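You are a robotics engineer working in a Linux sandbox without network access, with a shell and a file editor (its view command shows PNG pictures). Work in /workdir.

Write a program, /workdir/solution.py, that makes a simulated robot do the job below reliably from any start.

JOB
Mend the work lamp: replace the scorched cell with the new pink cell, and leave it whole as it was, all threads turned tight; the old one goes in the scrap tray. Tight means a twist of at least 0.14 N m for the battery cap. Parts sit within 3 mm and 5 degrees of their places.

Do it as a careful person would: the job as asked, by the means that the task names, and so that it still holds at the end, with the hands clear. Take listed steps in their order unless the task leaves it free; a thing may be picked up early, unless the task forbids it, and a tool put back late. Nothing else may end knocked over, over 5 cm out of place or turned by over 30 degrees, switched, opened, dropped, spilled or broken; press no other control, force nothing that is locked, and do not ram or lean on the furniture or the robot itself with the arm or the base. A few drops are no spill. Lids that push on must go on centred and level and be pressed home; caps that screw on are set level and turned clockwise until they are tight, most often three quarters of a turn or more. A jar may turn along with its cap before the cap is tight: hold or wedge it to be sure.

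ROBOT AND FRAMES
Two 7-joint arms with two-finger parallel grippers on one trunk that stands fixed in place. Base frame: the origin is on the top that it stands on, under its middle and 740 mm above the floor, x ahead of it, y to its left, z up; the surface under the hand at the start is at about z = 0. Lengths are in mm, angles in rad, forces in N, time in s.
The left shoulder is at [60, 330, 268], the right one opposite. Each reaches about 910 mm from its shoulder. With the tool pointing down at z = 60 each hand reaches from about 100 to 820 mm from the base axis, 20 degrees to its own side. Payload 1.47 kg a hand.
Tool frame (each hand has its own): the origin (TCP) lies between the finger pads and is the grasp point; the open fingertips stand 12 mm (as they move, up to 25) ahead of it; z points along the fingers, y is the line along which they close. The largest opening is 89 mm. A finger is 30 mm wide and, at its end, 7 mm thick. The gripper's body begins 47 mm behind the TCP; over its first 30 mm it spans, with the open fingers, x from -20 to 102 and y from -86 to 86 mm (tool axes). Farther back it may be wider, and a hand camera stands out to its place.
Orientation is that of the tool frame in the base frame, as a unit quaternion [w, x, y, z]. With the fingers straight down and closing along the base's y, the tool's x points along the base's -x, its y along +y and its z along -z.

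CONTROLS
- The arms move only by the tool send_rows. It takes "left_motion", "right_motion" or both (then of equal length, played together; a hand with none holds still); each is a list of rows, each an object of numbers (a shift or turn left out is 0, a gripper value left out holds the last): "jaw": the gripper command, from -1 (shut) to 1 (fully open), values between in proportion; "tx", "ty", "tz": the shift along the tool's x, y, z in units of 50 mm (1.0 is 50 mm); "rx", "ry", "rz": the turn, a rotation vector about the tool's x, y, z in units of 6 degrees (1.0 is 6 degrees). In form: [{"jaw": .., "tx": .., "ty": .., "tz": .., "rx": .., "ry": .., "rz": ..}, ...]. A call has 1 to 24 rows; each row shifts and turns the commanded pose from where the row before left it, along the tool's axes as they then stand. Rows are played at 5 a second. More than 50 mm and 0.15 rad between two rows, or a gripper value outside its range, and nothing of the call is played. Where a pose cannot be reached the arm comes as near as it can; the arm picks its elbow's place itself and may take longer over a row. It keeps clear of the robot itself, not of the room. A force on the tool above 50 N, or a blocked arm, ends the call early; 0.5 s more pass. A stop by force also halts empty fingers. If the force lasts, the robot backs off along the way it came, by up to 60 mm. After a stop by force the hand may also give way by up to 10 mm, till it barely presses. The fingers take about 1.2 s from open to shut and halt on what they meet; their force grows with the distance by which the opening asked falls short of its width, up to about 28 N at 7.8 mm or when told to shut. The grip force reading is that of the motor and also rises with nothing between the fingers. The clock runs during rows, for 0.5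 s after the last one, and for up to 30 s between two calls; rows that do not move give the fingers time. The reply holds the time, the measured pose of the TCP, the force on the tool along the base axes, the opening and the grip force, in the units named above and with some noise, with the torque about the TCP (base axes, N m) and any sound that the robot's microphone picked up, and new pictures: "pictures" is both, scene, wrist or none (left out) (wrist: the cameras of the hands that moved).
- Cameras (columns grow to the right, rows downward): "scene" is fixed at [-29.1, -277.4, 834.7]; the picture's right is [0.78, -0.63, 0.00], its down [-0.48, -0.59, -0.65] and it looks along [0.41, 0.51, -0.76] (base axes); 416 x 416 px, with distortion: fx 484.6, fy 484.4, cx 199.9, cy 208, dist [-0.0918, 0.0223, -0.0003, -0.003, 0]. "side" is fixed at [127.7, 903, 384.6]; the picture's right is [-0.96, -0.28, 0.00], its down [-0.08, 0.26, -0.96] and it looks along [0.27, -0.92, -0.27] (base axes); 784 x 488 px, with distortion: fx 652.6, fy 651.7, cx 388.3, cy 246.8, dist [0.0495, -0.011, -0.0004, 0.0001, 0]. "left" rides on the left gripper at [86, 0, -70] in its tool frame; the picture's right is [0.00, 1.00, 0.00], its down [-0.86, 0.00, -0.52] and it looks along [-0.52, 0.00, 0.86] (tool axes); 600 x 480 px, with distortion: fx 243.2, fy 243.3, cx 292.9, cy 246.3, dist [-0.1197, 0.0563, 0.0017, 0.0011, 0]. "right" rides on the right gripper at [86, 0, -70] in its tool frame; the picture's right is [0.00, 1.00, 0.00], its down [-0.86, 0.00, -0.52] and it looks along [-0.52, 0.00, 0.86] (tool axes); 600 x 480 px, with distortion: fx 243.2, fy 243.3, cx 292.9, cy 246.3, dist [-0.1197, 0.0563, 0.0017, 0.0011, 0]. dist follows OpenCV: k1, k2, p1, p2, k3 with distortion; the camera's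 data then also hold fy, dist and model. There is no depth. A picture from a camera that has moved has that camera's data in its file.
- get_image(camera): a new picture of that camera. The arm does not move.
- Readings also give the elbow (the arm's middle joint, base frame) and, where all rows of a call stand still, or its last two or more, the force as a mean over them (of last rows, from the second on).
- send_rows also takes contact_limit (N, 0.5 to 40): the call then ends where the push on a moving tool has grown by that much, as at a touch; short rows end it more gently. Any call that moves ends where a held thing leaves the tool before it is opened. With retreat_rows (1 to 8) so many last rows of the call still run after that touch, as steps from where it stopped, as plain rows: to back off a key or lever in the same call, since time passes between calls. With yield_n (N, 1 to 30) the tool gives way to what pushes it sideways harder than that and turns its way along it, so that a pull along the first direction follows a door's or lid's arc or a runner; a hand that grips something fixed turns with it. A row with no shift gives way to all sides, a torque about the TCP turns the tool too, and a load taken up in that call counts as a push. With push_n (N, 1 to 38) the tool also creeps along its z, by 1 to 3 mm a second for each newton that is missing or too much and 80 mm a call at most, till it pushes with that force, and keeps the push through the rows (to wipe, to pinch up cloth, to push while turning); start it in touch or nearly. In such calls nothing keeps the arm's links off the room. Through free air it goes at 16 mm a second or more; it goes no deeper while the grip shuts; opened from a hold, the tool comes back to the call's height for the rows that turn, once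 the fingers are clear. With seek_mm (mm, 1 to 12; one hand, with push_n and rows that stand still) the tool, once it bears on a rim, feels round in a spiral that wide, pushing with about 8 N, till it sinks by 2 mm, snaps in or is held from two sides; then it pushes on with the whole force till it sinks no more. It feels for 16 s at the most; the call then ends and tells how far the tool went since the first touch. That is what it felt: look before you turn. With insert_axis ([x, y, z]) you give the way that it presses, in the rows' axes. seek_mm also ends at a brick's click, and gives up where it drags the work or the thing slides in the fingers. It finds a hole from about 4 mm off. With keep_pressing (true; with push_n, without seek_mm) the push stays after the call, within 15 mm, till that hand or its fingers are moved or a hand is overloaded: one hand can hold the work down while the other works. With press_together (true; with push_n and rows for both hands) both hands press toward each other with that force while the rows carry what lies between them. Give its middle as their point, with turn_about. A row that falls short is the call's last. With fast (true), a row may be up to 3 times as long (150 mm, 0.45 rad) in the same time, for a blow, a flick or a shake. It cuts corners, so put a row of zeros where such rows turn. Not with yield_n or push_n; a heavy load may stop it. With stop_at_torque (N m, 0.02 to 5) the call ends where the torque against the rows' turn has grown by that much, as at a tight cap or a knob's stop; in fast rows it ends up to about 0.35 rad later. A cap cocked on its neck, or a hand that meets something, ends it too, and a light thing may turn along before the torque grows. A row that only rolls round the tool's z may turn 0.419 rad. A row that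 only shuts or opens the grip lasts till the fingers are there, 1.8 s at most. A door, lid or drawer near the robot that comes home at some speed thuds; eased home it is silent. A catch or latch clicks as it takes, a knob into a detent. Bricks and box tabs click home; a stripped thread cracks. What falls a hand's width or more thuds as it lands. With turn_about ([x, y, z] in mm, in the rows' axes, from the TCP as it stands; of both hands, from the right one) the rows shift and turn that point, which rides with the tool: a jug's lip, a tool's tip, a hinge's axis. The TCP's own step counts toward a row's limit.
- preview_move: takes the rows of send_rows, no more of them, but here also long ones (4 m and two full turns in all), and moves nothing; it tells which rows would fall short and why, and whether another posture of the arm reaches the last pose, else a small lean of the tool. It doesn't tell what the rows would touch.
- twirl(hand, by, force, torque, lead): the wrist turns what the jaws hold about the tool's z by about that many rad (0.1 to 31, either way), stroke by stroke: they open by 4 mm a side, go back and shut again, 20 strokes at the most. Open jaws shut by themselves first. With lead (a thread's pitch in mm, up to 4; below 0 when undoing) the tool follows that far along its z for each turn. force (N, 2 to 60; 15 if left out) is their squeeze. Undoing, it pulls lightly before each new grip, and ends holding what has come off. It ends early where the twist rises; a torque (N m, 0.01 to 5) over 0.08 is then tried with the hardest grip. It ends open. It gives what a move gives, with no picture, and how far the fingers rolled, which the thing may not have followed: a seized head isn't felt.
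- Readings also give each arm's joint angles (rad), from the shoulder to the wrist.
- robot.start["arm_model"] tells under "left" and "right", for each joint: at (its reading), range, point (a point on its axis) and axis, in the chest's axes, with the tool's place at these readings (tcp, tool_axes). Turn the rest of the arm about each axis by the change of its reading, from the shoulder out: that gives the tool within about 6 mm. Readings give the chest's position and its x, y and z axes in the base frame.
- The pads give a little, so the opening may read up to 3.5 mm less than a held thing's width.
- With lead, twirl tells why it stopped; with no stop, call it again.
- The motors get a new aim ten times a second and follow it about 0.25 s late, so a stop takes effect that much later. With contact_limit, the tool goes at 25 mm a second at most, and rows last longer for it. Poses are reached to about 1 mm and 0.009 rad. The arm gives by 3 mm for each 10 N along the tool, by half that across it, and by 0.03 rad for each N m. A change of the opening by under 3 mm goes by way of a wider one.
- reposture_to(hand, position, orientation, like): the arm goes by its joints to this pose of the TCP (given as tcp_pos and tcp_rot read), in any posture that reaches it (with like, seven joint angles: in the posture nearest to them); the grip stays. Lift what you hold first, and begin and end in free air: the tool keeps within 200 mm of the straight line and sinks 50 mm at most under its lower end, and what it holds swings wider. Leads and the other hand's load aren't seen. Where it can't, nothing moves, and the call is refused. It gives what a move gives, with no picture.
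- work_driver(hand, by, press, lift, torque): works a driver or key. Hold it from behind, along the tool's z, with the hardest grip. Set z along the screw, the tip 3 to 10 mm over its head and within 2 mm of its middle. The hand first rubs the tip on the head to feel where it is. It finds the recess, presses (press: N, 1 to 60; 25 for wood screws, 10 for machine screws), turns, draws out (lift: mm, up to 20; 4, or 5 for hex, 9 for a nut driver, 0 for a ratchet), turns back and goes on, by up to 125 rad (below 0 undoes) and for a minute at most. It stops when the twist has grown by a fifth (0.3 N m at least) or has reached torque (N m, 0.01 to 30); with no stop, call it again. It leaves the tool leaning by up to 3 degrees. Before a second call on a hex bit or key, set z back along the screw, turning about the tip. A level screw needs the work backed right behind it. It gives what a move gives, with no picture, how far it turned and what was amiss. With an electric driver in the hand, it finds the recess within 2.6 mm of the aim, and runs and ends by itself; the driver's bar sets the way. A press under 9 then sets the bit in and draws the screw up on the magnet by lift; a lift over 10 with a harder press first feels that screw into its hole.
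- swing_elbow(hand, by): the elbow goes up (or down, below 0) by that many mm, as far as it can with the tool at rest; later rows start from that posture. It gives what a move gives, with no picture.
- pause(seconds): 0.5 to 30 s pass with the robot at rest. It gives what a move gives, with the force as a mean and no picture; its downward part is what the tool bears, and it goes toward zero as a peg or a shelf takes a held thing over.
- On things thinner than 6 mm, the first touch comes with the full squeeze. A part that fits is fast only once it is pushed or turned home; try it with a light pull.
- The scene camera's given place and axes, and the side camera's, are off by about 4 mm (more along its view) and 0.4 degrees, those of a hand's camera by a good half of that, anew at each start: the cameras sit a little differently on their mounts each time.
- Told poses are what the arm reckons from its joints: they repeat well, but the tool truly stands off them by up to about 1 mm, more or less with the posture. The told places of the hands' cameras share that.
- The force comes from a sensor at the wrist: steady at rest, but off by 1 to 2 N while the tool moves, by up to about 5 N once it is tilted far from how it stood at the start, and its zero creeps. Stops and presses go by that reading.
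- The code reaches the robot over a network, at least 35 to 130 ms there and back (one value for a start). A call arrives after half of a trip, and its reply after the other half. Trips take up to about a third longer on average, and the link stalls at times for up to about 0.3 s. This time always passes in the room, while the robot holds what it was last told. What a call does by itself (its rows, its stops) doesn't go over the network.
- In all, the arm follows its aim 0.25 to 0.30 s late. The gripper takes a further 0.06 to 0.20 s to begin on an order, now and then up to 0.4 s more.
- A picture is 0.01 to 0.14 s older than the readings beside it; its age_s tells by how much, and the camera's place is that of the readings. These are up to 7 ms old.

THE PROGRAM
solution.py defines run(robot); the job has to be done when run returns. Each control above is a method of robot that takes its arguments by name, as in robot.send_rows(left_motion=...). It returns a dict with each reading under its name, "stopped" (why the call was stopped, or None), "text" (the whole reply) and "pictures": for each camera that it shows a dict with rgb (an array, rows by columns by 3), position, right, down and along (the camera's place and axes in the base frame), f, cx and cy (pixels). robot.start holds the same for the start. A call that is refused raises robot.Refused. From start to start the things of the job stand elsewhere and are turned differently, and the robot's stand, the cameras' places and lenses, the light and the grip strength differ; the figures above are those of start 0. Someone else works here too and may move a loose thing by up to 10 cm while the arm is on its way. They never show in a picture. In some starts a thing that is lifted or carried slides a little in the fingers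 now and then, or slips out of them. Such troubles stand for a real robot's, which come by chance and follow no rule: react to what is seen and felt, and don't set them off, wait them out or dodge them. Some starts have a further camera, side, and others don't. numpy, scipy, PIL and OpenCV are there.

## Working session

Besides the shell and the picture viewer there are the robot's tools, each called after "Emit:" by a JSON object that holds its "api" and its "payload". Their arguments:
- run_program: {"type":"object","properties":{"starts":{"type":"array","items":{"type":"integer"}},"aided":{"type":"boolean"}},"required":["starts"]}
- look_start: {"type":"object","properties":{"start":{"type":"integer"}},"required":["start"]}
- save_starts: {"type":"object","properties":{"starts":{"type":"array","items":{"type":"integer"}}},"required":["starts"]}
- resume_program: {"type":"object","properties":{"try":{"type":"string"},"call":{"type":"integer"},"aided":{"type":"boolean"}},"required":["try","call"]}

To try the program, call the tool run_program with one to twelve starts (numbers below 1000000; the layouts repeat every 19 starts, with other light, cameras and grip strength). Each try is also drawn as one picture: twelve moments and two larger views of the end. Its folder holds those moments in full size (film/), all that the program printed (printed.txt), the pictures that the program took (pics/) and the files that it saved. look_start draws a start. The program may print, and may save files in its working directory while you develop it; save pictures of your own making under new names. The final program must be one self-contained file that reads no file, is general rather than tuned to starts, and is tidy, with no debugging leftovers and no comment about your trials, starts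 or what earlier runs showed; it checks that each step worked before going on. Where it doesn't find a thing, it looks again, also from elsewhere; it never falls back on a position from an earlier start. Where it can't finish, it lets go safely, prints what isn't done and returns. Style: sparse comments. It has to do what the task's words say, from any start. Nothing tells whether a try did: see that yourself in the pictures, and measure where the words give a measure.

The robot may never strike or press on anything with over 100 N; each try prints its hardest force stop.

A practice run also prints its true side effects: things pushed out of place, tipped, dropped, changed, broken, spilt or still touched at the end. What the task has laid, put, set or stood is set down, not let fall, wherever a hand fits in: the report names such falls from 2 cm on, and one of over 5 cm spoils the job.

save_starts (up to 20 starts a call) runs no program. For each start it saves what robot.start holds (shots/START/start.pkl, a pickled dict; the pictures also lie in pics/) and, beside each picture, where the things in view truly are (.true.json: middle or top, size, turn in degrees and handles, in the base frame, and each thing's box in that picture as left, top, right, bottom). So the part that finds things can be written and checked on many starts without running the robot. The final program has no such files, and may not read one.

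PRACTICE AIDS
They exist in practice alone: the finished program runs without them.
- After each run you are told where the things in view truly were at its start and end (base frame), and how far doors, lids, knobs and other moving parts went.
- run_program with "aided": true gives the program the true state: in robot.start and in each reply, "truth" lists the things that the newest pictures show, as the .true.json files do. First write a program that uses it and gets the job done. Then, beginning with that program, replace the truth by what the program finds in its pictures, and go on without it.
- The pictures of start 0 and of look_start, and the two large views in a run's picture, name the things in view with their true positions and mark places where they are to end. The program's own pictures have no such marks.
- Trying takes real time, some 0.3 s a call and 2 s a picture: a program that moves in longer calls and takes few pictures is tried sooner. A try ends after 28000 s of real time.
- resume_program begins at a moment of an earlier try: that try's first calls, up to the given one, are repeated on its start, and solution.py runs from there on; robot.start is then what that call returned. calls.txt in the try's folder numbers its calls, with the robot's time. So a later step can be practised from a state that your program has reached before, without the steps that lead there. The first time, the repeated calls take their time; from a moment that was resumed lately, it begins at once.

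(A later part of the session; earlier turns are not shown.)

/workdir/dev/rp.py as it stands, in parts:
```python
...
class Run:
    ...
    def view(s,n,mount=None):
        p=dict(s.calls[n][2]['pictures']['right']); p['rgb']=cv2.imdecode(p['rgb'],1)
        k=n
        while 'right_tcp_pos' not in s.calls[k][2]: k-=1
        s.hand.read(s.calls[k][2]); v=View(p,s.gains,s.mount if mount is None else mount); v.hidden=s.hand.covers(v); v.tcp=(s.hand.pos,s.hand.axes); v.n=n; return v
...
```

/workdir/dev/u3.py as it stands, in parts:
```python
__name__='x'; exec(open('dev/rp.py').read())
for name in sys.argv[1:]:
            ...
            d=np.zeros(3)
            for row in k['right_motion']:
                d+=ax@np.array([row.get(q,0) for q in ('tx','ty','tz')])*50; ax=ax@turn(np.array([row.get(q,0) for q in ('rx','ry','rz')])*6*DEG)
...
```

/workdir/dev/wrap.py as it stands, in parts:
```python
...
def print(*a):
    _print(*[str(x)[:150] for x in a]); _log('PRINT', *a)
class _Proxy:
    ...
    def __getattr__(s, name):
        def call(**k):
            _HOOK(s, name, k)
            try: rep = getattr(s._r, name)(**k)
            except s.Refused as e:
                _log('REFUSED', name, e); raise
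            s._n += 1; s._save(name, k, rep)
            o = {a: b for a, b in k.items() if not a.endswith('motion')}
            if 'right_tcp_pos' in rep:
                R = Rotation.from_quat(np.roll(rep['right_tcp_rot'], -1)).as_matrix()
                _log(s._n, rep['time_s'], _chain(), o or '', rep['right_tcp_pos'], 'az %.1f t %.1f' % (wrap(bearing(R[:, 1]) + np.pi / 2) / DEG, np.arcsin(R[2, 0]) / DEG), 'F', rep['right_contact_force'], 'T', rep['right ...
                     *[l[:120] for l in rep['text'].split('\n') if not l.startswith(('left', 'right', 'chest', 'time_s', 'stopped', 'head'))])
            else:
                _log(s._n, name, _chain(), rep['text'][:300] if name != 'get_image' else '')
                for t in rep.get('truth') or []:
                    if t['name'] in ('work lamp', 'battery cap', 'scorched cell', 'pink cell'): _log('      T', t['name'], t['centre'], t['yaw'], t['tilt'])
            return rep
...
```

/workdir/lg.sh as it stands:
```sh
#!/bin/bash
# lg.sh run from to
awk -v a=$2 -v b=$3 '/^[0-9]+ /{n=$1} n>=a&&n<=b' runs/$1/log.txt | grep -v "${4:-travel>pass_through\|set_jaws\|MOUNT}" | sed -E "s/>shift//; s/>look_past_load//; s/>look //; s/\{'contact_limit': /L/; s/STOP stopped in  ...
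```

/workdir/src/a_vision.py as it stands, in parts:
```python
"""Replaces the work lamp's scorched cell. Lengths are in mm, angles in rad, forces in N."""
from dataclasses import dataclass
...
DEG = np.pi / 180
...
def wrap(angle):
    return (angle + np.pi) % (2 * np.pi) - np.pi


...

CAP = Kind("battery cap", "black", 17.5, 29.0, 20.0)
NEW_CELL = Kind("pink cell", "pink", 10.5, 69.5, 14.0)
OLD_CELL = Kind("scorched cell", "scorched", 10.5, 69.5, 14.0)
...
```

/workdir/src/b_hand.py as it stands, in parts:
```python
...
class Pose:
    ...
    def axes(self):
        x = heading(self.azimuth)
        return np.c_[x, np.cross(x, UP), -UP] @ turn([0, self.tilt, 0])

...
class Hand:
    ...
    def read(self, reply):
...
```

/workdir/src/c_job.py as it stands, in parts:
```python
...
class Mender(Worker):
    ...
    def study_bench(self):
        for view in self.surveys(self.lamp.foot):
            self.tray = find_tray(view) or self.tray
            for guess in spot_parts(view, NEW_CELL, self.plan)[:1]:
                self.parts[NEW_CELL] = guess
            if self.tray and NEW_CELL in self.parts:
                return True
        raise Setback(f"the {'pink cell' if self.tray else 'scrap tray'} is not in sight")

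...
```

```bash
cd /workdir && cat > dev/summ.py <<'E'
__name__='x'; exec(open('dev/rp.py').read())
import collections
for d in [x for a in sys.argv[1:] for x in sorted(glob.glob('runs/'+a))]:
    r=Run(d); h=r.hand
    lines={int(l.split()[0]):l.split()[2] for l in r.log.split('\n') if re.match(r'\d+ ',l)}
    cnt=collections.Counter(t.split('>')[0] for t in lines.values())
    taps=sum(1 for t in lines.values() if t.startswith('fit_new') and 'line_up' in t)//3
    tw=[rep['right_torque'][2] for i,(n,k,rep) in enumerate(r.calls) if 'screw' in lines.get(i,'')]
    fz=[np.linalg.norm(rep['right_contact_force']) for i,(n,k,rep) in enumerate(r.calls) if 'right_torque' in rep]
    ev=[];prev={};rel={}
    for i,(n,k,rep) in enumerate(r.calls):
        if 'right_tcp_pos' in rep: h.read(rep)
        for t in rep.get('truth') or []:
            if t['name'] in('work lamp','scrap tray'):
                c=np.r_[t['centre'][:2],t['yaw']]
                if t['name'] in prev and np.abs(c-prev[t['name']]).max()>1.5: ev.append(f"{i}:{t['name'][-4:]}{(c-prev[t['name']]).astype(int)}"); prev[t['name']]=c
                prev.setdefault(t['name'],c)
            elif t['name'] in('battery cap','pink cell','scorched cell') and n=='get_image' and h.width<36:
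                q=h.axes.T@(np.array(t['centre'])-h.pos); s=f"{t['name'][:2]}{np.round(q).astype(int)}{t['tilt'] or ''}"
                ev.append(f'{i}:{s}')
    print(d[5:],list(cnt.values()),'taps',taps,'twist',min(tw+[0]),max(tw+[0]),'F %.0f'%max(fz),re.sub(' +',' ',' '.join(ev)).replace('[ ','['))
E
python dev/summ.py '009_*' '010_*'; ./lg.sh 010_start26 146 162
```

```text
009_start20 [1, 17, 2, 78, 17, 26, 28, 74] taps 1 twist -0.23 0.27 F 14 61:lamp[-1 1 3] 89:lamp[1 -2 -2] 108:pi[-21 -381 96] 108:ba[-71 -210 115] 108:sc[-1 0 45]1 115:pi[-18 -377 95] 115:ba[-70 -206 114] 115:sc[0 0 91] 117:pi[-18 -179 95] 117:ba[-69 -8 115] 117:sc[3 198 91] 119:pi[4 -1 94] 119:ba[178 36 114] 121:pi[2 3 94] 121:ba[13 181 114] 131:pi[0 0 44] 131:ba[-99 -8 135] 131:sc[-28 198 111] 141:pi[31 0 87] 141:ba[-69 -8 115] 141:sc[2 198 91] 142:pi[31 0 87] 142:ba[-69 -8 115] 142:sc[2 198 91] 144:pi[32 -93 88] 144:ba[1 1 115] 146:pi[99 7 87] 146:ba[0 0 115] 146:sc[74 205 90] 156:pi[0 0 102] 156:ba[0 0 16] 156:sc[-28 198 107] 193:lamp[2 0 0] 233:lamp[-1 -1 3]
009_start21 [1, 17, 2, 78, 17, 30, 27, 73] taps 2 twist -0.23 0.31 F 15 77:lamp[0 1 2] 108:pi[107 -302 95] 108:ba[-61 -212 115] 108:sc[2 -1 45]1 115:pi[99 -299 95] 115:ba[-68 -207 115] 115:sc[0 0 91] 117:pi[100 -101 96] 117:ba[-67 -10 116] 117:sc[1 197 92] 119:pi[-1 3 96] 119:ba[45 188 116] 121:pi[-3 0 96] 121:ba[-170 90 116] 121:sc[-104 297 91] 131:pi[1 0 46]1 131:ba[-96 -11 135] 131:sc[-29 196 111] 145:pi[31 1 87] 145:ba[-67 -9 115] 145:sc[2 198 91] 146:pi[31 1 87] 146:ba[-67 -9 115] 146:sc[2 198 91] 148:pi[33 -94 87] 148:ba[-1 -1 115] 150:pi[99 8 87] 150:ba[1 0 115] 150:sc[72 206 90] 159:pi[3 -1 102] 159:ba[1 0 18] 159:sc[-27 196 106] 183:lamp[2 0 -3] 185:lamp[2 0 -2] 209:lamp[-1 -1 -2] 220:lamp[2 -1 -1] 222:lamp[-2 1 1] 224:lamp[-2 1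 5] 227:lamp[1 -1 -2] 234:lamp[0 0 3] 236:lamp[1 0 -3]
009_start22 [1, 17, 2, 78, 18, 26, 27, 73] taps 1 twist -0.23 0.28 F 16 48:lamp[-3 2 4] 109:pi[-53 -422 95] 109:ba[-65 -203 115] 109:sc[-1 0 46] 116:pi[-56 -416 95] 116:ba[-69 -197 115] 116:sc[-1 0 91] 118:pi[-59 -220 94] 118:ba[-70 -1 115] 118:sc[-2 196 92] 120:pi[20 -12 96] 120:ba[238 -32 117] 122:pi[17 17 95] 122:ba[91 223 114] 132:pi[-1 -1 45] 132:ba[-100 -2 135] 132:sc[-34 196 112] 142:pi[29 0 87] 142:ba[-69 0 115] 142:sc[-2 196 91] 143:pi[29 0 87] 143:ba[-69 0 115] 143:sc[-2 196 91] 145:pi[26 -95 87] 145:ba[-1 -1 115] 147:pi[98 1 88] 147:ba[0 0 115] 147:sc[68 197 92] 156:pi[-1 -1 102] 156:ba[-1 0 17] 156:sc[-33 195 106] 205:lamp[4 -2 -3] 221:lamp[-2 1 2] 231:lamp[-1 -1 3] 233:lamp[0 1 -2]
009_start23 [1, 17, 2, 77, 17, 27, 27, 75] taps 1 twist -0.24 0.26 F 15 107:pi[32 -395 93] 107:ba[-68 -206 114] 107:sc[-1 0 45] 114:pi[32 -389 95] 114:ba[-68 -200 115] 114:sc[-1 -2 91] 116:pi[33 -191 95] 116:ba[-67 -2 115] 116:sc[1 196 91] 119:pi[-1 1 95] 119:ba[175 122 114] 121:pi[-2 -1 95] 121:ba[-75 200 114] 121:sc[19 387 90] 131:pi[0 -1 45] 131:ba[-98 -1 136] 131:sc[-29 196 112] 141:pi[29 -1 87] 141:ba[-68 -2 114] 141:sc[-1 196 91] 142:pi[29 -1 87] 142:ba[-68 -2 114] 142:sc[-1 196 91] 144:pi[25 -94 87] 144:ba[-1 -1 115] 146:pi[98 0 87] 146:ba[1 -1 115] 146:sc[68 197 91] 155:pi[-1 -1 102] 155:ba[0 0 18] 155:sc[-30 196 105] 181:lamp[1 2 1] 232:lamp[0 -1 2] 234:lamp[1 0 -2]
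010_start24 [1, 17, 2, 79, 17, 27, 27, 70] taps 1 twist -0.25 0.6 F 15 81:lamp[-2 0 1] 109:pi[91 -346 94] 109:ba[-66 -202 115] 109:sc[0 -1 45] 116:pi[89 -342 96] 116:ba[-68 -198 115] 116:sc[0 0 91] 118:pi[86 -145 95] 118:ba[-70 0 115] 118:sc[0 198 92] 121:pi[-1 2 95] 121:ba[104 187 115] 123:pi[-2 0 95] 123:ba[-154 149 115] 123:sc[-78 344 90] 133:pi[0 0 44] 133:ba[-100 -1 134] 133:sc[-31 197 111] 143:pi[30 0 87] 143:ba[-69 1 115] 143:sc[0 198 91] 144:pi[30 0 87] 144:ba[-69 1 115] 144:sc[0 198 91] 146:pi[25 -96 87] 146:ba[0 0 115] 148:pi[100 1 87] 148:ba[1 0 115] 148:sc[70 199 91] 157:pi[-1 0 102] 157:ba[0 0 16] 157:sc[-30 198 106] 222:lamp[-2 0 2] 230:lamp[1 0 -2]
010_start25 [1, 18, 2, 78, 17, 38, 27, 81] taps 4 twist -0.24 0.26 F 16 56:lamp[-1 1 2] 109:pi[17 -306 94] 109:ba[-70 -207 114] 109:sc[1 0 46]1 116:pi[17 -306 95] 116:ba[-71 -207 114] 116:sc[0 0 91] 118:pi[19 -109 94] 118:ba[-69 -10 114] 118:sc[3 197 91] 121:pi[0 -1 95] 121:ba[73 110 116] 123:pi[2 1 95] 123:ba[-87 99 115] 123:sc[-17 307 91] 132:pi[0 1 45]1 132:ba[-98 -11 136] 132:sc[-27 196 112] 154:pi[31 -1 87] 154:ba[-69 -11 115] 154:sc[2 196 92] 155:pi[31 -1 87] 155:ba[-69 -11 115] 155:sc[2 196 92] 157:pi[35 -94 88] 157:ba[0 1 115] 159:pi[100 10 86] 159:ba[0 1 115] 159:sc[72 208 90] 168:pi[1 0 102] 168:ba[0 0 17] 168:sc[-27 197 106] 253:lamp[-2 -1 1]
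010_start26 [1, 17, 2, 79, 17, 37, 42, 3, 69] taps 4 twist -0.21 0.25 F 15 40:lamp[-1 1 2] 109:pi[-33 -323 95] 109:ba[-69 -217 115] 109:sc[1 1 45]1 116:pi[-30 -323 95] 116:ba[-66 -217 115] 116:sc[1 0 91] 118:pi[-31 -127 95] 118:ba[-66 -21 115] 118:sc[1 196 91] 120:pi[1 -2 95] 120:ba[105 40 115] 122:pi[2 0 95] 122:ba[-12 111 116] 122:sc[98 310 92] 131:pi[0 1 44] 131:ba[-97 -21 134] 131:sc[-31 197 110] 153:pi[32 -1 87] 153:ba[-65 -21 115] 153:sc[2 196 91] 154:pi[32 -1 87] 154:ba[-65 -21 115] 154:sc[2 196 91] 156:pi[42 -91 87] 156:ba[1 0 115] 158:pi[99 16 87] 158:ba[1 0 115] 158:sc[77 214 91] 185:pi[1 0 102] 185:ba[1 1 18] 185:sc[-29 197 106] 250:lamp[0 0 3]
010_start27 [1, 17, 2, 79, 17, 26, 28, 71] taps 1 twist -0.24 0.31 F 15 90:lamp[0 1 2] 109:pi[-13 -396 95] 109:ba[-68 -207 115] 109:sc[0 0 45] 116:pi[-16 -396 97] 116:ba[-72 -206 116] 116:sc[-1 0 91] 118:pi[-12 -200 95] 118:ba[-69 -11 115] 118:sc[0 196 91] 120:pi[1 -2 95] 120:ba[189 58 116] 122:pi[3 1 95] 122:ba[-8 198 115] 132:pi[0 -1 44] 132:ba[-101 -12 135] 132:sc[-31 195 112] 142:pi[31 0 87] 142:ba[-69 -10 115] 142:sc[1 197 90] 143:pi[31 0 87] 143:ba[-69 -10 115] 143:sc[1 197 90] 145:pi[35 -92 88] 145:ba[0 2 115] 147:pi[99 10 87] 147:ba[-1 0 114] 147:sc[68 207 91] 157:pi[-1 -1 101] 157:ba[0 0 18]1 157:sc[-30 196 104] 222:lamp[0 -1 2]
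010_start28 [1, 17, 2, 78, 17, 38, 28, 69] taps 4 twist -0.24 0.25 F 16 108:pi[72 -400 97] 108:ba[-70 -208 116] 108:sc[-1 0 44]1 115:pi[70 -402 95] 115:ba[-71 -210 114] 115:sc[-1 0 90] 117:pi[70 -205 94] 117:ba[-70 -12 115] 117:sc[2 198 91] 119:pi[-1 2 95] 119:ba[149 188 115] 121:pi[-2 0 95] 121:ba[-143 192 115] 121:sc[-73 402 90] 131:pi[0 0 44]1 131:ba[-100 -12 134] 131:sc[-29 198 112] 153:pi[30 0 87] 153:ba[-70 -11 115] 153:sc[1 199 90] 154:pi[30 0 87] 154:ba[-70 -11 115] 154:sc[1 199 90] 156:pi[36 -92 87] 156:ba[0 2 114] 158:pi[98 11 87] 158:ba[-2 0 115] 158:sc[70 210 90] 168:pi[0 0 103] 168:ba[0 0 18] 168:sc[-29 199 106] 233:lamp[0 0 2]
010_start29 [1, 18, 2, 79, 17, 27, 27, 69] taps 1 twist -0.26 0.23 F 16 110:pi[39 -352 95] 110:ba[-69 -207 115] 110:sc[-1 1 46] 117:pi[39 -352 95] 117:ba[-69 -207 115] 117:sc[-1 1 91] 119:pi[40 -154 94] 119:ba[-68 -9 115] 119:sc[0 199 91] 122:pi[0 -1 95] 122:ba[119 135 115] 124:pi[2 0 95] 124:ba[-100 150 115] 124:sc[-23 355 91] 134:pi[1 0 48] 134:ba[-99 -9 134] 134:sc[-30 198 110] 144:pi[30 0 87] 144:ba[-68 -9 114] 144:sc[0 199 90] 145:pi[30 0 87] 145:ba[-68 -9 114] 145:sc[0 199 90] 147:pi[34 -92 87] 147:ba[0 0 115] 149:pi[98 9 87] 149:ba[0 -1 115] 149:sc[68 208 92] 158:pi[1 0 102] 158:ba[1 0 19] 158:sc[-30 199 105] 162:lamp[2 -1 -1] 223:lamp[-1 0 2]
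010_start30 [1, 18, 2, 79, 17, 60, 27, 80] taps 1 twist -0.23 0.44 F 16 110:pi[-26 -466 130]90 110:ba[-67 -213 115] 110:sc[0 0 45] 117:pi[-25 -461 129]90 117:ba[-67 -208 115] 117:sc[1 0 91] 119:pi[-26 -262 130]90 119:ba[-67 -10 115] 119:sc[1 198 91] 121:pi[-7 5 131]90 121:ba[250 10 116] 123:pi[-6 -5 130]90 123:ba[57 244 115] 127:pi[0 1 52]90 127:ba[254 38 37] 138:pi[1 -2 120]90 138:ba[161 -9 115] 140:pi[1 1 120]90 140:ba[50 153 114] 155:pi[1 0 97] 155:ba[160 -7 117] 157:pi[1 1 96] 157:ba[47 153 116] 167:pi[-1 0 45] 167:ba[-96 -9 135] 167:sc[-27 197 111] 177:pi[29 -1 87] 177:ba[-68 -11 115] 177:sc[0 196 91] 178:pi[29 -1 87] 178:ba[-68 -11 115] 178:sc[0 196 91] 180:pi[36 -92 87] 180:ba[1 0 114] 182:pi[98 9 87] 182:ba[1 -1 115] 182:sc[69 206 92] 191:pi[-1 0 102] 191:ba[-1 1 18] 191:sc[-30 197 106] 239:lamp[2 0 -1] 244:lamp[-1 1 -2]
010_start31 [1, 17, 2, 78, 17, 72, 27, 71] taps 4 twist -0.24 0.25 F 14 91:lamp[2 -1 -2] 108:pi[45 -477 130]90 108:ba[-64 -210 116] 108:sc[-1 0 46] 115:pi[35 -475 129]90 115:ba[-71 -207 114] 115:sc[-1 -1 90] 117:pi[39 -277 128]90 117:ba[-67 -10 114] 117:sc[3 197 90] 119:pi[-15 5 129]90 119:ba[243 135 115] 121:pi[-8 -14 130]90 121:ba[-64 269 116] 125:pi[-1 0 49]90 125:ba[273 89 34] 136:pi[0 -2 120]90 136:ba[159 20 114] 138:pi[2 -1 119]90 138:ba[22 159 115] 153:pi[-1 -1 97] 153:ba[159 20 117] 155:pi[1 -1 97] 155:ba[22 159 117] 165:pi[0 -1 43]1 165:ba[-97 -10 135] 165:sc[-28 197 110] 187:pi[31 -2 87] 187:ba[-67 -10 115] 187:sc[2 197 91] 188:pi[31 -2 87] 188:ba[-67 -10 115] 188:sc[2 197 91] 190:pi[32 -93 87] 190:ba[-1 0 115] 192:pi[98 8 87] 192:ba[0 0 115] 192:sc[70 207 90] 201:pi[0 -1 102] 201:ba[0 -1 17] 201:sc[-29 198 106]
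146 fit_new_cell>line_up>pass_through>play [322.3 -30.9 154.3] az -179.9 t -0.2 F [0.2 0.1 -0.7] T [-0.02 0.02 0.01] w 20.7 
147 fit_new_cell>feel>play L2.5} [322.3 -30.5 136.4] az -179.9 t -0.3 F [0.2 0.1 -0.8] T [-0.03 0.03 0.01] w 20.7 
148 fit_new_cell>feel>play L6.0} [322.8 -30.1 97.1] az -179.9 t -0.3 F [0.1 -0.2 0.2] T [-0.02 0.05 0.01] w 20.7 TOUCH
150 fit_new_cell>release>play [322.0 -30.6 123.7] az -179.9 t -0.3 F [0.2 -0.1 -0.2] T [-0.01 0.02 -0.02] w 34.8 
153 IMG fit_new_cell>look_at_lamp
 T pink cell [322.0 -30.0 53.0] 149.0 0
 T battery cap [419.0 -50.0 25.0] 163.0 0
 T scorched cell [352.0 167.0 49.0] -84.0 0
 T work lamp [320.0 -8.0 40.0] -87.0 0
 = find_lamp [<neck[323.15 -29.42 10. ] -87.0> #72 #50]
 = cell_in_bore pink cell
154 IMG place_cap>look_at_lamp
 T pink cell [322.0 -30.0 53.0] 149.0 0
 T battery cap [419.0 -50.0 25.0] 163.0 0
 T scorched cell [352.0 167.0 49.0] -84.0 0
 T work lamp [320.0 -8.0 40.0] -87.0 0
 = find_lamp [<neck[323.19 -29.22 10. ] -87.0> #74 #49]
156 IMG place_cap>upright>locate>inspect
 T pink cell [322.0 -30.0 53.0] 149.0 0
 T battery cap [419.0 -50.0 25.0] 163.0 0
 T work lamp [320.0 -8.0 40.0] -87.0 0
158 IMG place_cap>upright>locate>inspect
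 T pink cell [322.0 -30.0 53.0] 149.0 0
 T battery cap [419.0 -50.0 25.0] 163.0 0
 T scorched cell [352.0 167.0 49.0] -84.0 0
 T work lamp [320.0 -8.0 40.0] -87.0 0
 = measure_part <battery cap c[420.09 -49.83 23.07] a[0. 0. 1.] low 8.6>
161 IMG place_cap>take>grip
 T pink cell [322.0 -30.0 53.0] 149.0 0
 T battery cap [418.0 -23.0 25.0] 163.0 0
 T scorched cell [352.0 167.0 49.0] -84.0 0
 T work lamp [320.0 -8.0 40.0] -87.0 0
PRINT Setback: the battery cap is no longer where it was
162 let_go>wait {'seconds': 1.0} [419.1 -49.6 77.1] az 177.8 t 0.1 F [0.2 0.3 0.0] T [-0.03 0.01 0.0] w 52.8 
```

```bash
cd /workdir && cat > lt.sh <<'E'
#!/bin/bash
W=${W:-150} ./lg.sh $1 $2 $3 "travel>\|  T \|MOUNT" | sed -E 's/(tighten_cap|remove_cap|fit_new_cell|place_cap|scrap_old_cell)>//; s/>play//; s/\{.stop_at_torque.: [0-9.]+\}/S/; s/STOP stopped.*/STOP/'
E
chmod +x lt.sh; ./lt.sh 010_start24 224 234; ./lt.sh 010_start30 256 278;  ./lt.sh 010_start29 226 233; grep -il "crack\|sound" runs/010*/log.txt; grep -h "STOP" runs/010_start24/log.txt | tail -1 | cut -c150-
```

```text
224 pull_cap_tight>screw [319.9 -29.9 100.5] az -70.7 t -0.1 F [-2.3 -3.9 14.5] T [-0.09 0.16 0.16] w 34.1 
225 pull_cap_tight>screw [319.9 -29.8 100.4] az -74.3 t -0.1 F [-2.2 -4.1 14.6] T [-0.08 0.16 0.19] w 34.1 
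226 pull_cap_tight>screw [319.9 -29.8 100.4] az -77.7 t -0.1 F [-2.2 -4.2 14.6] T [-0.07 0.15 0.22] w 34.1 
227 pull_cap_tight>screw [319.9 -29.8 100.4] az -81.1 t -0.1 F [-2.3 -4.1 14.5] T [-0.09 0.13 0.21] w 34.1 
228 pull_cap_tight>screw [319.8 -29.5 100.4] az -83.7 t -0.1 F [-1.9 -4.3 14.5] T [-0.07 0.11 0.6] w 34.1 
229 pull_cap_tight>screw [319.7 -29.5 100.4] az -83.8 t -0.2 F [-0.4 -2.3 13.2] T [-0.09 0.15 0.22] w 34.1 
230 pull_cap_tight>screw [319.3 -29.8 100.5] az -84.3 t -0.1 F [1.2 0.6 0.0] T [0.1 -0.14 0.0] w 34.1 
231 release>set_jaws [319.4 -29.8 100.4] az -84.3 t 0.1 F [-0.1 -0.7 0.2] T [0.11 -0.03 -0.02] w 49.3 
232 release [319.1 -29.9 131.6] az -84.3 t 0.1 F [-0.2 -0.4 -0.1] T [0.06 -0.03 -0.02] w 49.3 
256 run_cap_down>screw S [320.4 20.7 98.4] az -70.4 t 0.0 F [-1.4 0.2 1.0] T [-0.08 0.02 -0.07] w 34.0 STOP st
257 pull_cap_tight>stroke_left>screw [320.5 20.7 98.3] az -70.4 t 0.0 F [-4.4 -3.7 14.4] T [-0.24 0.14 -0.06] w 34.0 
258 pull_cap_tight>screw [320.5 20.8 98.3] az -73.6 t 0.0 F [-2.5 -1.7 13.1] T [-0.26 0.18 0.14] w 34.0 
259 pull_cap_tight>screw [320.5 20.8 98.3] az -77.1 t 0.0 F [-2.4 -1.9 12.9] T [-0.23 0.17 0.17] w 34.0 
260 pull_cap_tight>screw [320.5 20.8 98.3] az -80.5 t -0.1 F [-2.2 -1.9 12.9] T [-0.24 0.15 0.19] w 34.0 
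261 pull_cap_tight>screw [320.6 20.9 98.2] az -83.8 t -0.1 F [-2.1 -2.0 12.9] T [-0.23 0.14 0.22] w 34.0 
262 pull_cap_tight>screw [320.6 20.9 98.2] az -87.4 t -0.2 F [-2.1 -2.0 12.8] T [-0.22 0.12 0.25] w 34.0 
263 pull_cap_tight>stroke_left>regrip_cap>screw [320.5 20.8 98.2] az -87.7 t -0.2 F [0.5 1.7 1.5] T [-0.05 -0.06 0.11] w 34.0 
264 pull_cap_tight>stroke_left>regrip_cap>set_jaws [320.3 19.6 97.2] az -87.7 t 0.2 F [-0.3 0.4 -0.3] T [-0.05 -0.03 0.01] w 49.1 
265 pull_cap_tight>stroke_left>regrip_cap>pass_through [320.8 20.8 102.4] az 82.1 t 0.2 F [-0.5 0.5 -0.1] T [-0.07 -0.06 0.01] w 49.1
266 pull_cap_tight>stroke_left>regrip_cap>pass_through [321.2 20.7 102.0] az -171.7 t -0.1 F [-0.2 0.3 -0.2] T [-0.04 -0.03 0.0] w 49
267 pull_cap_tight>stroke_left>regrip_cap [321.1 20.6 98.8] az -171.7 t -0.2 F [-0.3 0.4 -0.4] T [-0.06 -0.04 0.01] w 49.1 
268 pull_cap_tight>stroke_left>regrip_cap>set_jaws [321.0 20.2 98.7] az -171.7 t -0.2 F [-0.4 -0.1 0.4] T [-0.1 -0.05 0.0] w 34.9 
269 pull_cap_tight>stroke_left>screw [321.0 20.3 98.6] az -171.7 t -0.2 F [-3.9 -4.4 15.0] T [-0.25 0.11 -0.01] w 34.9 
270 pull_cap_tight>screw [321.5 20.2 97.9] az -175.2 t -0.6 F [-1.9 -2.0 12.4] T [-0.14 -0.01 0.08] w 34.4 
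271 pull_cap_tight>screw [321.7 20.2 97.5] az -178.4 t -0.5 F [-0.4 -2.3 10.4] T [-0.08 -0.02 0.21] w 34.0 
272 pull_cap_tight>screw [321.6 20.1 97.5] az 178.1 t -0.6 F [-0.3 -1.3 12.6] T [-0.23 0.09 0.22] w 34.0 
273 pull_cap_tight>screw [321.5 20.2 97.2] az 174.8 t -0.4 F [-0.7 -2.7 11.0] T [-0.09 0.0 0.44] w 34.0 
274 pull_cap_tight>screw [321.5 20.2 97.2] az 174.8 t -0.4 F [-0.6 -1.7 12.4] T [-0.08 0.05 0.08] w 34.0 
275 pull_cap_tight>screw [321.7 19.9 97.3] az 175.3 t -0.2 F [1.1 1.8 -0.2] T [0.02 -0.22 0.02] w 34.0 
276 release>set_jaws [320.1 19.4 97.2] az 175.3 t -0.2 F [-0.4 0.5 -0.4] T [-0.07 -0.04 0.01] w 49.1 
277 release [320.9 19.3 128.4] az 175.3 t -0.2 F [-0.2 0.4 -0.4] T [-0.05 0.0 0.0] w 49.1 
226 pull_cap_tight>screw [323.3 18.4 97.7] az -76.4 t 0.1 F [-0.6 -3.5 13.0] T [-0.2 0.24 0.19] w 34.0 
227 pull_cap_tight>screw [323.2 18.4 97.6] az -79.7 t 0.1 F [-0.9 -3.7 12.8] T [-0.15 0.18 0.21] w 34.0 
228 pull_cap_tight>screw [323.2 18.5 97.6] az -83.2 t 0.0 F [-1.3 -4.5 15.1] T [-0.2 0.22 0.23] w 34.0 
229 pull_cap_tight>screw [323.3 18.6 97.6] az -83.0 t 0.1 F [-2.6 -2.3 12.9] T [-0.07 0.08 -0.21] w 34.0 
230 pull_cap_tight>screw [323.2 18.6 97.6] az -83.0 t 0.1 F [1.7 1.1 1.5] T [0.09 -0.07 -0.15] w 34.0 
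231 release>set_jaws [322.4 17.7 96.3] az -82.9 t 0.1 F [0.4 0.1 -0.3] T [-0.01 0.07 -0.01] w 49.2 
232 release [322.2 17.7 130.0] az -82.9 t 0.1 F [0.4 0.1 -0.5] T [-0.01 0.06 -0.02] w 49.2 
, -0.11] w 34.1 STOP stopped in row 6 (right hand): the torque grew by the amount asked; the commanded pose is 
```

```bash
cd /workdir && cat > dev/u4.py <<'E'
__name__='x'; exec(open('dev/rp.py').read())
for d in [x for a in sys.argv[1:] for x in sorted(glob.glob('runs/'+a))]:
    r=Run(d); h=r.hand
    lines={int(l.split()[0]):l.split()[2] for l in r.log.split('\n') if re.match(r'\d+ ',l)}
    zero=np.mean([rep['right_torque'][2] for i,(n,k,rep) in enumerate(r.calls) if 'tighten' in lines.get(i,'') and 'pass_th' in lines[i]])
    zs=np.std([rep['right_torque'][2] for i,(n,k,rep) in enumerate(r.calls) if 'tighten' in lines.get(i,'') and 'pass_th' in lines[i]])
    y0=None;prog=0;out=[];un=[]
    for i,(n,k,rep) in enumerate(r.calls):
        T={t['name']:t for t in rep.get('truth') or []}
        if 'battery cap' in T and 'work lamp' in T and 'right_torque' in rep:
            y=T['battery cap']['yaw']-T['work lamp']['yaw']
            if 'tighten' in lines.get(i,''):
                if y0 is not None: prog+=-wrap((y-y0)*DEG)/DEG
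                y0=y
                if prog>1030 and 'screw' in lines[i] and k['right_motion'][0]['rz']>0: out.append(f"{prog:.0f}:{rep['right_torque'][2]-zero:.2f}".replace('0.','.'))
            elif 'remove' in lines.get(i,'') and 'screw' in lines[i] and len(un)<4 and k['right_motion'][0]['rz']<0: un.append(f"{y:.0f}:{rep['right_torque'][2]:.2f}")
    print(d[-2:],'%.3f %.3f'%(zero,zs),' '.join(out),'|',' '.join(un))
E
python dev/u4.py '009_*' '010_*'; python - <<'E'
__name__='x'; exec(open('/workdir/dev/rp.py').read())
r=Run('010_start24'); print([t for t in r.calls[230][2]['truth'] if 'cap' in t['name']]); print(r.calls[228][2]['text'][-400:])
E
```

```text
20 -0.001 0.005 1033:.03 1060:-.06 1063:.13 1067:.16 1071:.22 1075:.25 1078:-.06 1080:.27 | 0:-0.20 1:-0.23 14:-0.16 34:-0.03
21 0.014 0.005 1068:-.03 1072:.21 1074:.23 1077:-.07 1080:.22 1081:.30 | 0:-0.19 1:-0.23 14:-0.16 33:-0.04
22 0.006 0.005 1064:-.13 1067:.16 1071:.20 1076:-.09 1078:.23 1081:.27 | 0:-0.14 7:-0.23 20:-0.12 40:-0.02
23 -0.003 0.005 1032:-.01 1060:-.03 1063:.13 1066:.14 1069:.17 1073:.22 1076:-.08 1078:.24 1081:.26 | 0:-0.13 6:-0.24 19:-0.12 40:-0.02
24 -0.021 0.006 1036:.03 1066:-.09 1069:.18 1072:.21 1076:.24 1079:.23 1081:.62 | 3:-0.25 11:-0.20 23:-0.09 43:-0.03
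25 -0.004 0.005 1033:.02 1065:-.11 1068:.16 1070:.20 1072:.19 1072:.15 1072:.06 1073:.21 1077:.24 1077:.14 1077:.07 1078:.26 | 3:-0.24 11:-0.20 24:-0.08 45:-0.04
26 0.000 0.006 1031:.02 1065:-.16 1067:.16 1070:.20 1074:.23 1077:.25 | 0:-0.16 1:-0.21 14:-0.16 34:-0.03
27 -0.001 0.003 1032:.03 1066:-.09 1068:.18 1069:.09 1071:.19 1074:.23 1078:.25 1081:.31 | 0:-0.12 6:-0.24 19:-0.14 39:-0.04
28 -0.002 0.007 1035:.03 1063:-.10 1066:.17 1069:.20 1073:.24 1076:.25 | 3:-0.24 11:-0.20 25:-0.06 45:-0.04
29 -0.015 0.005 1064:-.08 1067:.16 1070:.20 1073:.22 1077:.24 | 0:-0.05 6:-0.26 19:-0.13 39:-0.04
30 0.007 0.006 1060:-.08 1063:.13 1067:.16 1070:.18 1073:.21 1076:.24 1077:.07 1076:.20 1079:.21 1081:.43 | 0:-0.07 5:-0.23 18:-0.12 39:-0.03
31 0.005 0.006 1033:.04 1067:-.07 1068:.15 1068:.05 1070:.18 1073:.21 1077:.22 1080:.24 | 2:-0.24 10:-0.21 24:-0.07 44:-0.02
[{'name': 'battery cap', 'centre': [320.0, -30.0, 79.0], 'size': [35.0, 35.0, 29.0], 'yaw': 173.0, 'tilt': 0, 'foot_top_z': [64.0, 93.0]}]
right_contact_force: [-1.9, -4.3, 14.5]
right_torque: [-0.07, 0.11, 0.6]
right_gripper_width: 34.1
right_grasp_force: 28.3
right_joint angles: [0.522, -0.035, 0.339, 2.487, 0.016, 0.681, 2.309]
right_elbow: [86.1, -294.7, 562.9]
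right joints allow a turn about the tool's z of: [0.698, -5.411]
chest position: [-0.1, -0.1, 267.9]
chest axes: [[1.0, 0.0, 0.0001], [0.0, 1.0, 0.0], [-0.0001, 0.0, 1.0]]
```

```bash
cd /workdir && ./lt.sh 010_start25 236 255 | cut -c1-140; python - <<'E'
__name__='x'; exec(open('/workdir/dev/rp.py').read())
for d in sorted(glob.glob('runs/009_*')+glob.glob('runs/010_*')):
    r=Run(d); print(d[-2:],np.percentile([c[2]['right_grasp_force'] for c in r.calls if 'right_grasp_force' in c[2]],80),end='; ')
E
```

```text
236 pull_cap_tight>screw [270.6 21.0 98.7] az -66.7 t -0.2 F [-2.4 -3.6 13.7] T [-0.04 0.05 0.2] w 34.9 
237 pull_cap_tight>screw [270.5 21.1 98.2] az -70.2 t -0.3 F [-1.9 -2.9 13.2] T [-0.06 0.15 0.19] w 34.9 
238 pull_cap_tight>screw [270.7 21.2 97.5] az -74.3 t -0.3 F [-1.5 -1.7 10.6] T [-0.02 0.05 0.15] w 34.6 
239 pull_cap_tight>screw [270.5 21.8 96.8] az -77.8 t -0.4 F [0.4 -0.1 8.9] T [0.09 0.03 0.06] w 33.8 
240 pull_cap_tight>screw [270.6 21.5 96.7] az -80.9 t -0.5 F [-0.4 -1.6 12.1] T [-0.04 -0.01 0.21] w 33.8 
241 pull_cap_tight>screw [270.6 21.5 96.7] az -84.5 t -0.5 F [0.0 -1.3 12.0] T [0.03 0.2 0.24] w 33.8 
242 pull_cap_tight>stroke_left>regrip_cap>screw [270.2 21.4 96.8] az -84.9 t -0.3 F [1.2 0.4 1.6] T [0.22 -0.01 0.04] w 33.8 
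243 pull_cap_tight>stroke_left>regrip_cap>set_jaws [270.0 19.6 96.1] az -85.1 t -0.3 F [-0.2 -0.2 -0.2] T [0.04 -0.03 -0.01] w 49.3 
244 pull_cap_tight>stroke_left>regrip_cap>pass_through [270.1 20.5 101.0] az 83.1 t -0.1 F [0.1 -0.5 0.2] T [0.08 0.0 -0.01] w 49.3 
245 pull_cap_tight>stroke_left>regrip_cap>pass_through [270.1 20.7 101.4] az -165.4 t -0.1 F [0.3 -0.3 0.2] T [0.05 0.04 -0.01] w 49.
246 pull_cap_tight>stroke_left>regrip_cap [271.6 21.2 96.9] az -165.5 t -0.1 F [0.1 -0.4 -0.4] T [0.07 0.01 0.0] w 49.3 
247 pull_cap_tight>stroke_left>regrip_cap>set_jaws [270.8 20.8 96.7] az -165.5 t -0.2 F [0.4 -1.7 0.3] T [0.04 -0.03 -0.01] w 34.9 
248 pull_cap_tight>stroke_left>screw [270.8 20.9 96.6] az -165.5 t -0.2 F [-2.2 -5.5 15.0] T [-0.12 0.1 -0.03] w 34.9 
249 pull_cap_tight>screw [271.4 21.0 96.2] az -168.5 t -0.4 F [-1.7 -3.0 13.0] T [-0.1 -0.01 0.14] w 34.9 
250 pull_cap_tight>screw [271.8 21.0 95.4] az -172.4 t -0.1 F [-1.2 -2.8 12.2] T [-0.02 0.01 0.07] w 34.6 
251 pull_cap_tight>screw [271.9 21.0 95.1] az -175.8 t -0.4 F [0.4 -2.1 10.6] T [0.05 -0.09 0.26] w 33.8 
252 pull_cap_tight>screw [271.9 20.9 95.1] az -175.5 t -0.2 F [-0.1 -1.2 10.4] T [-0.13 -0.12 -0.19] w 33.8 
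253 pull_cap_tight>screw [271.4 20.5 95.1] az -175.1 t -0.2 F [1.5 1.3 -0.1] T [0.11 -0.23 0.07] w 33.8 
254 release>set_jaws [271.1 19.7 94.7] az -175.0 t 0.1 F [0.2 -0.1 -0.1] T [0.02 0.02 -0.01] w 49.3 
255 release [270.8 20.4 127.2] az -175.0 t 0.1 F [-0.4 -0.6 0.1] T [0.11 -0.07 -0.01] w 49.3 
20 28.080000000000002; 21 28.0; 22 27.9; 23 28.0; 24 28.0; 25 28.0; 26 26.0; 27 28.0; 28 28.0; 29 28.0; 30 27.9; 31 28.0; 
```

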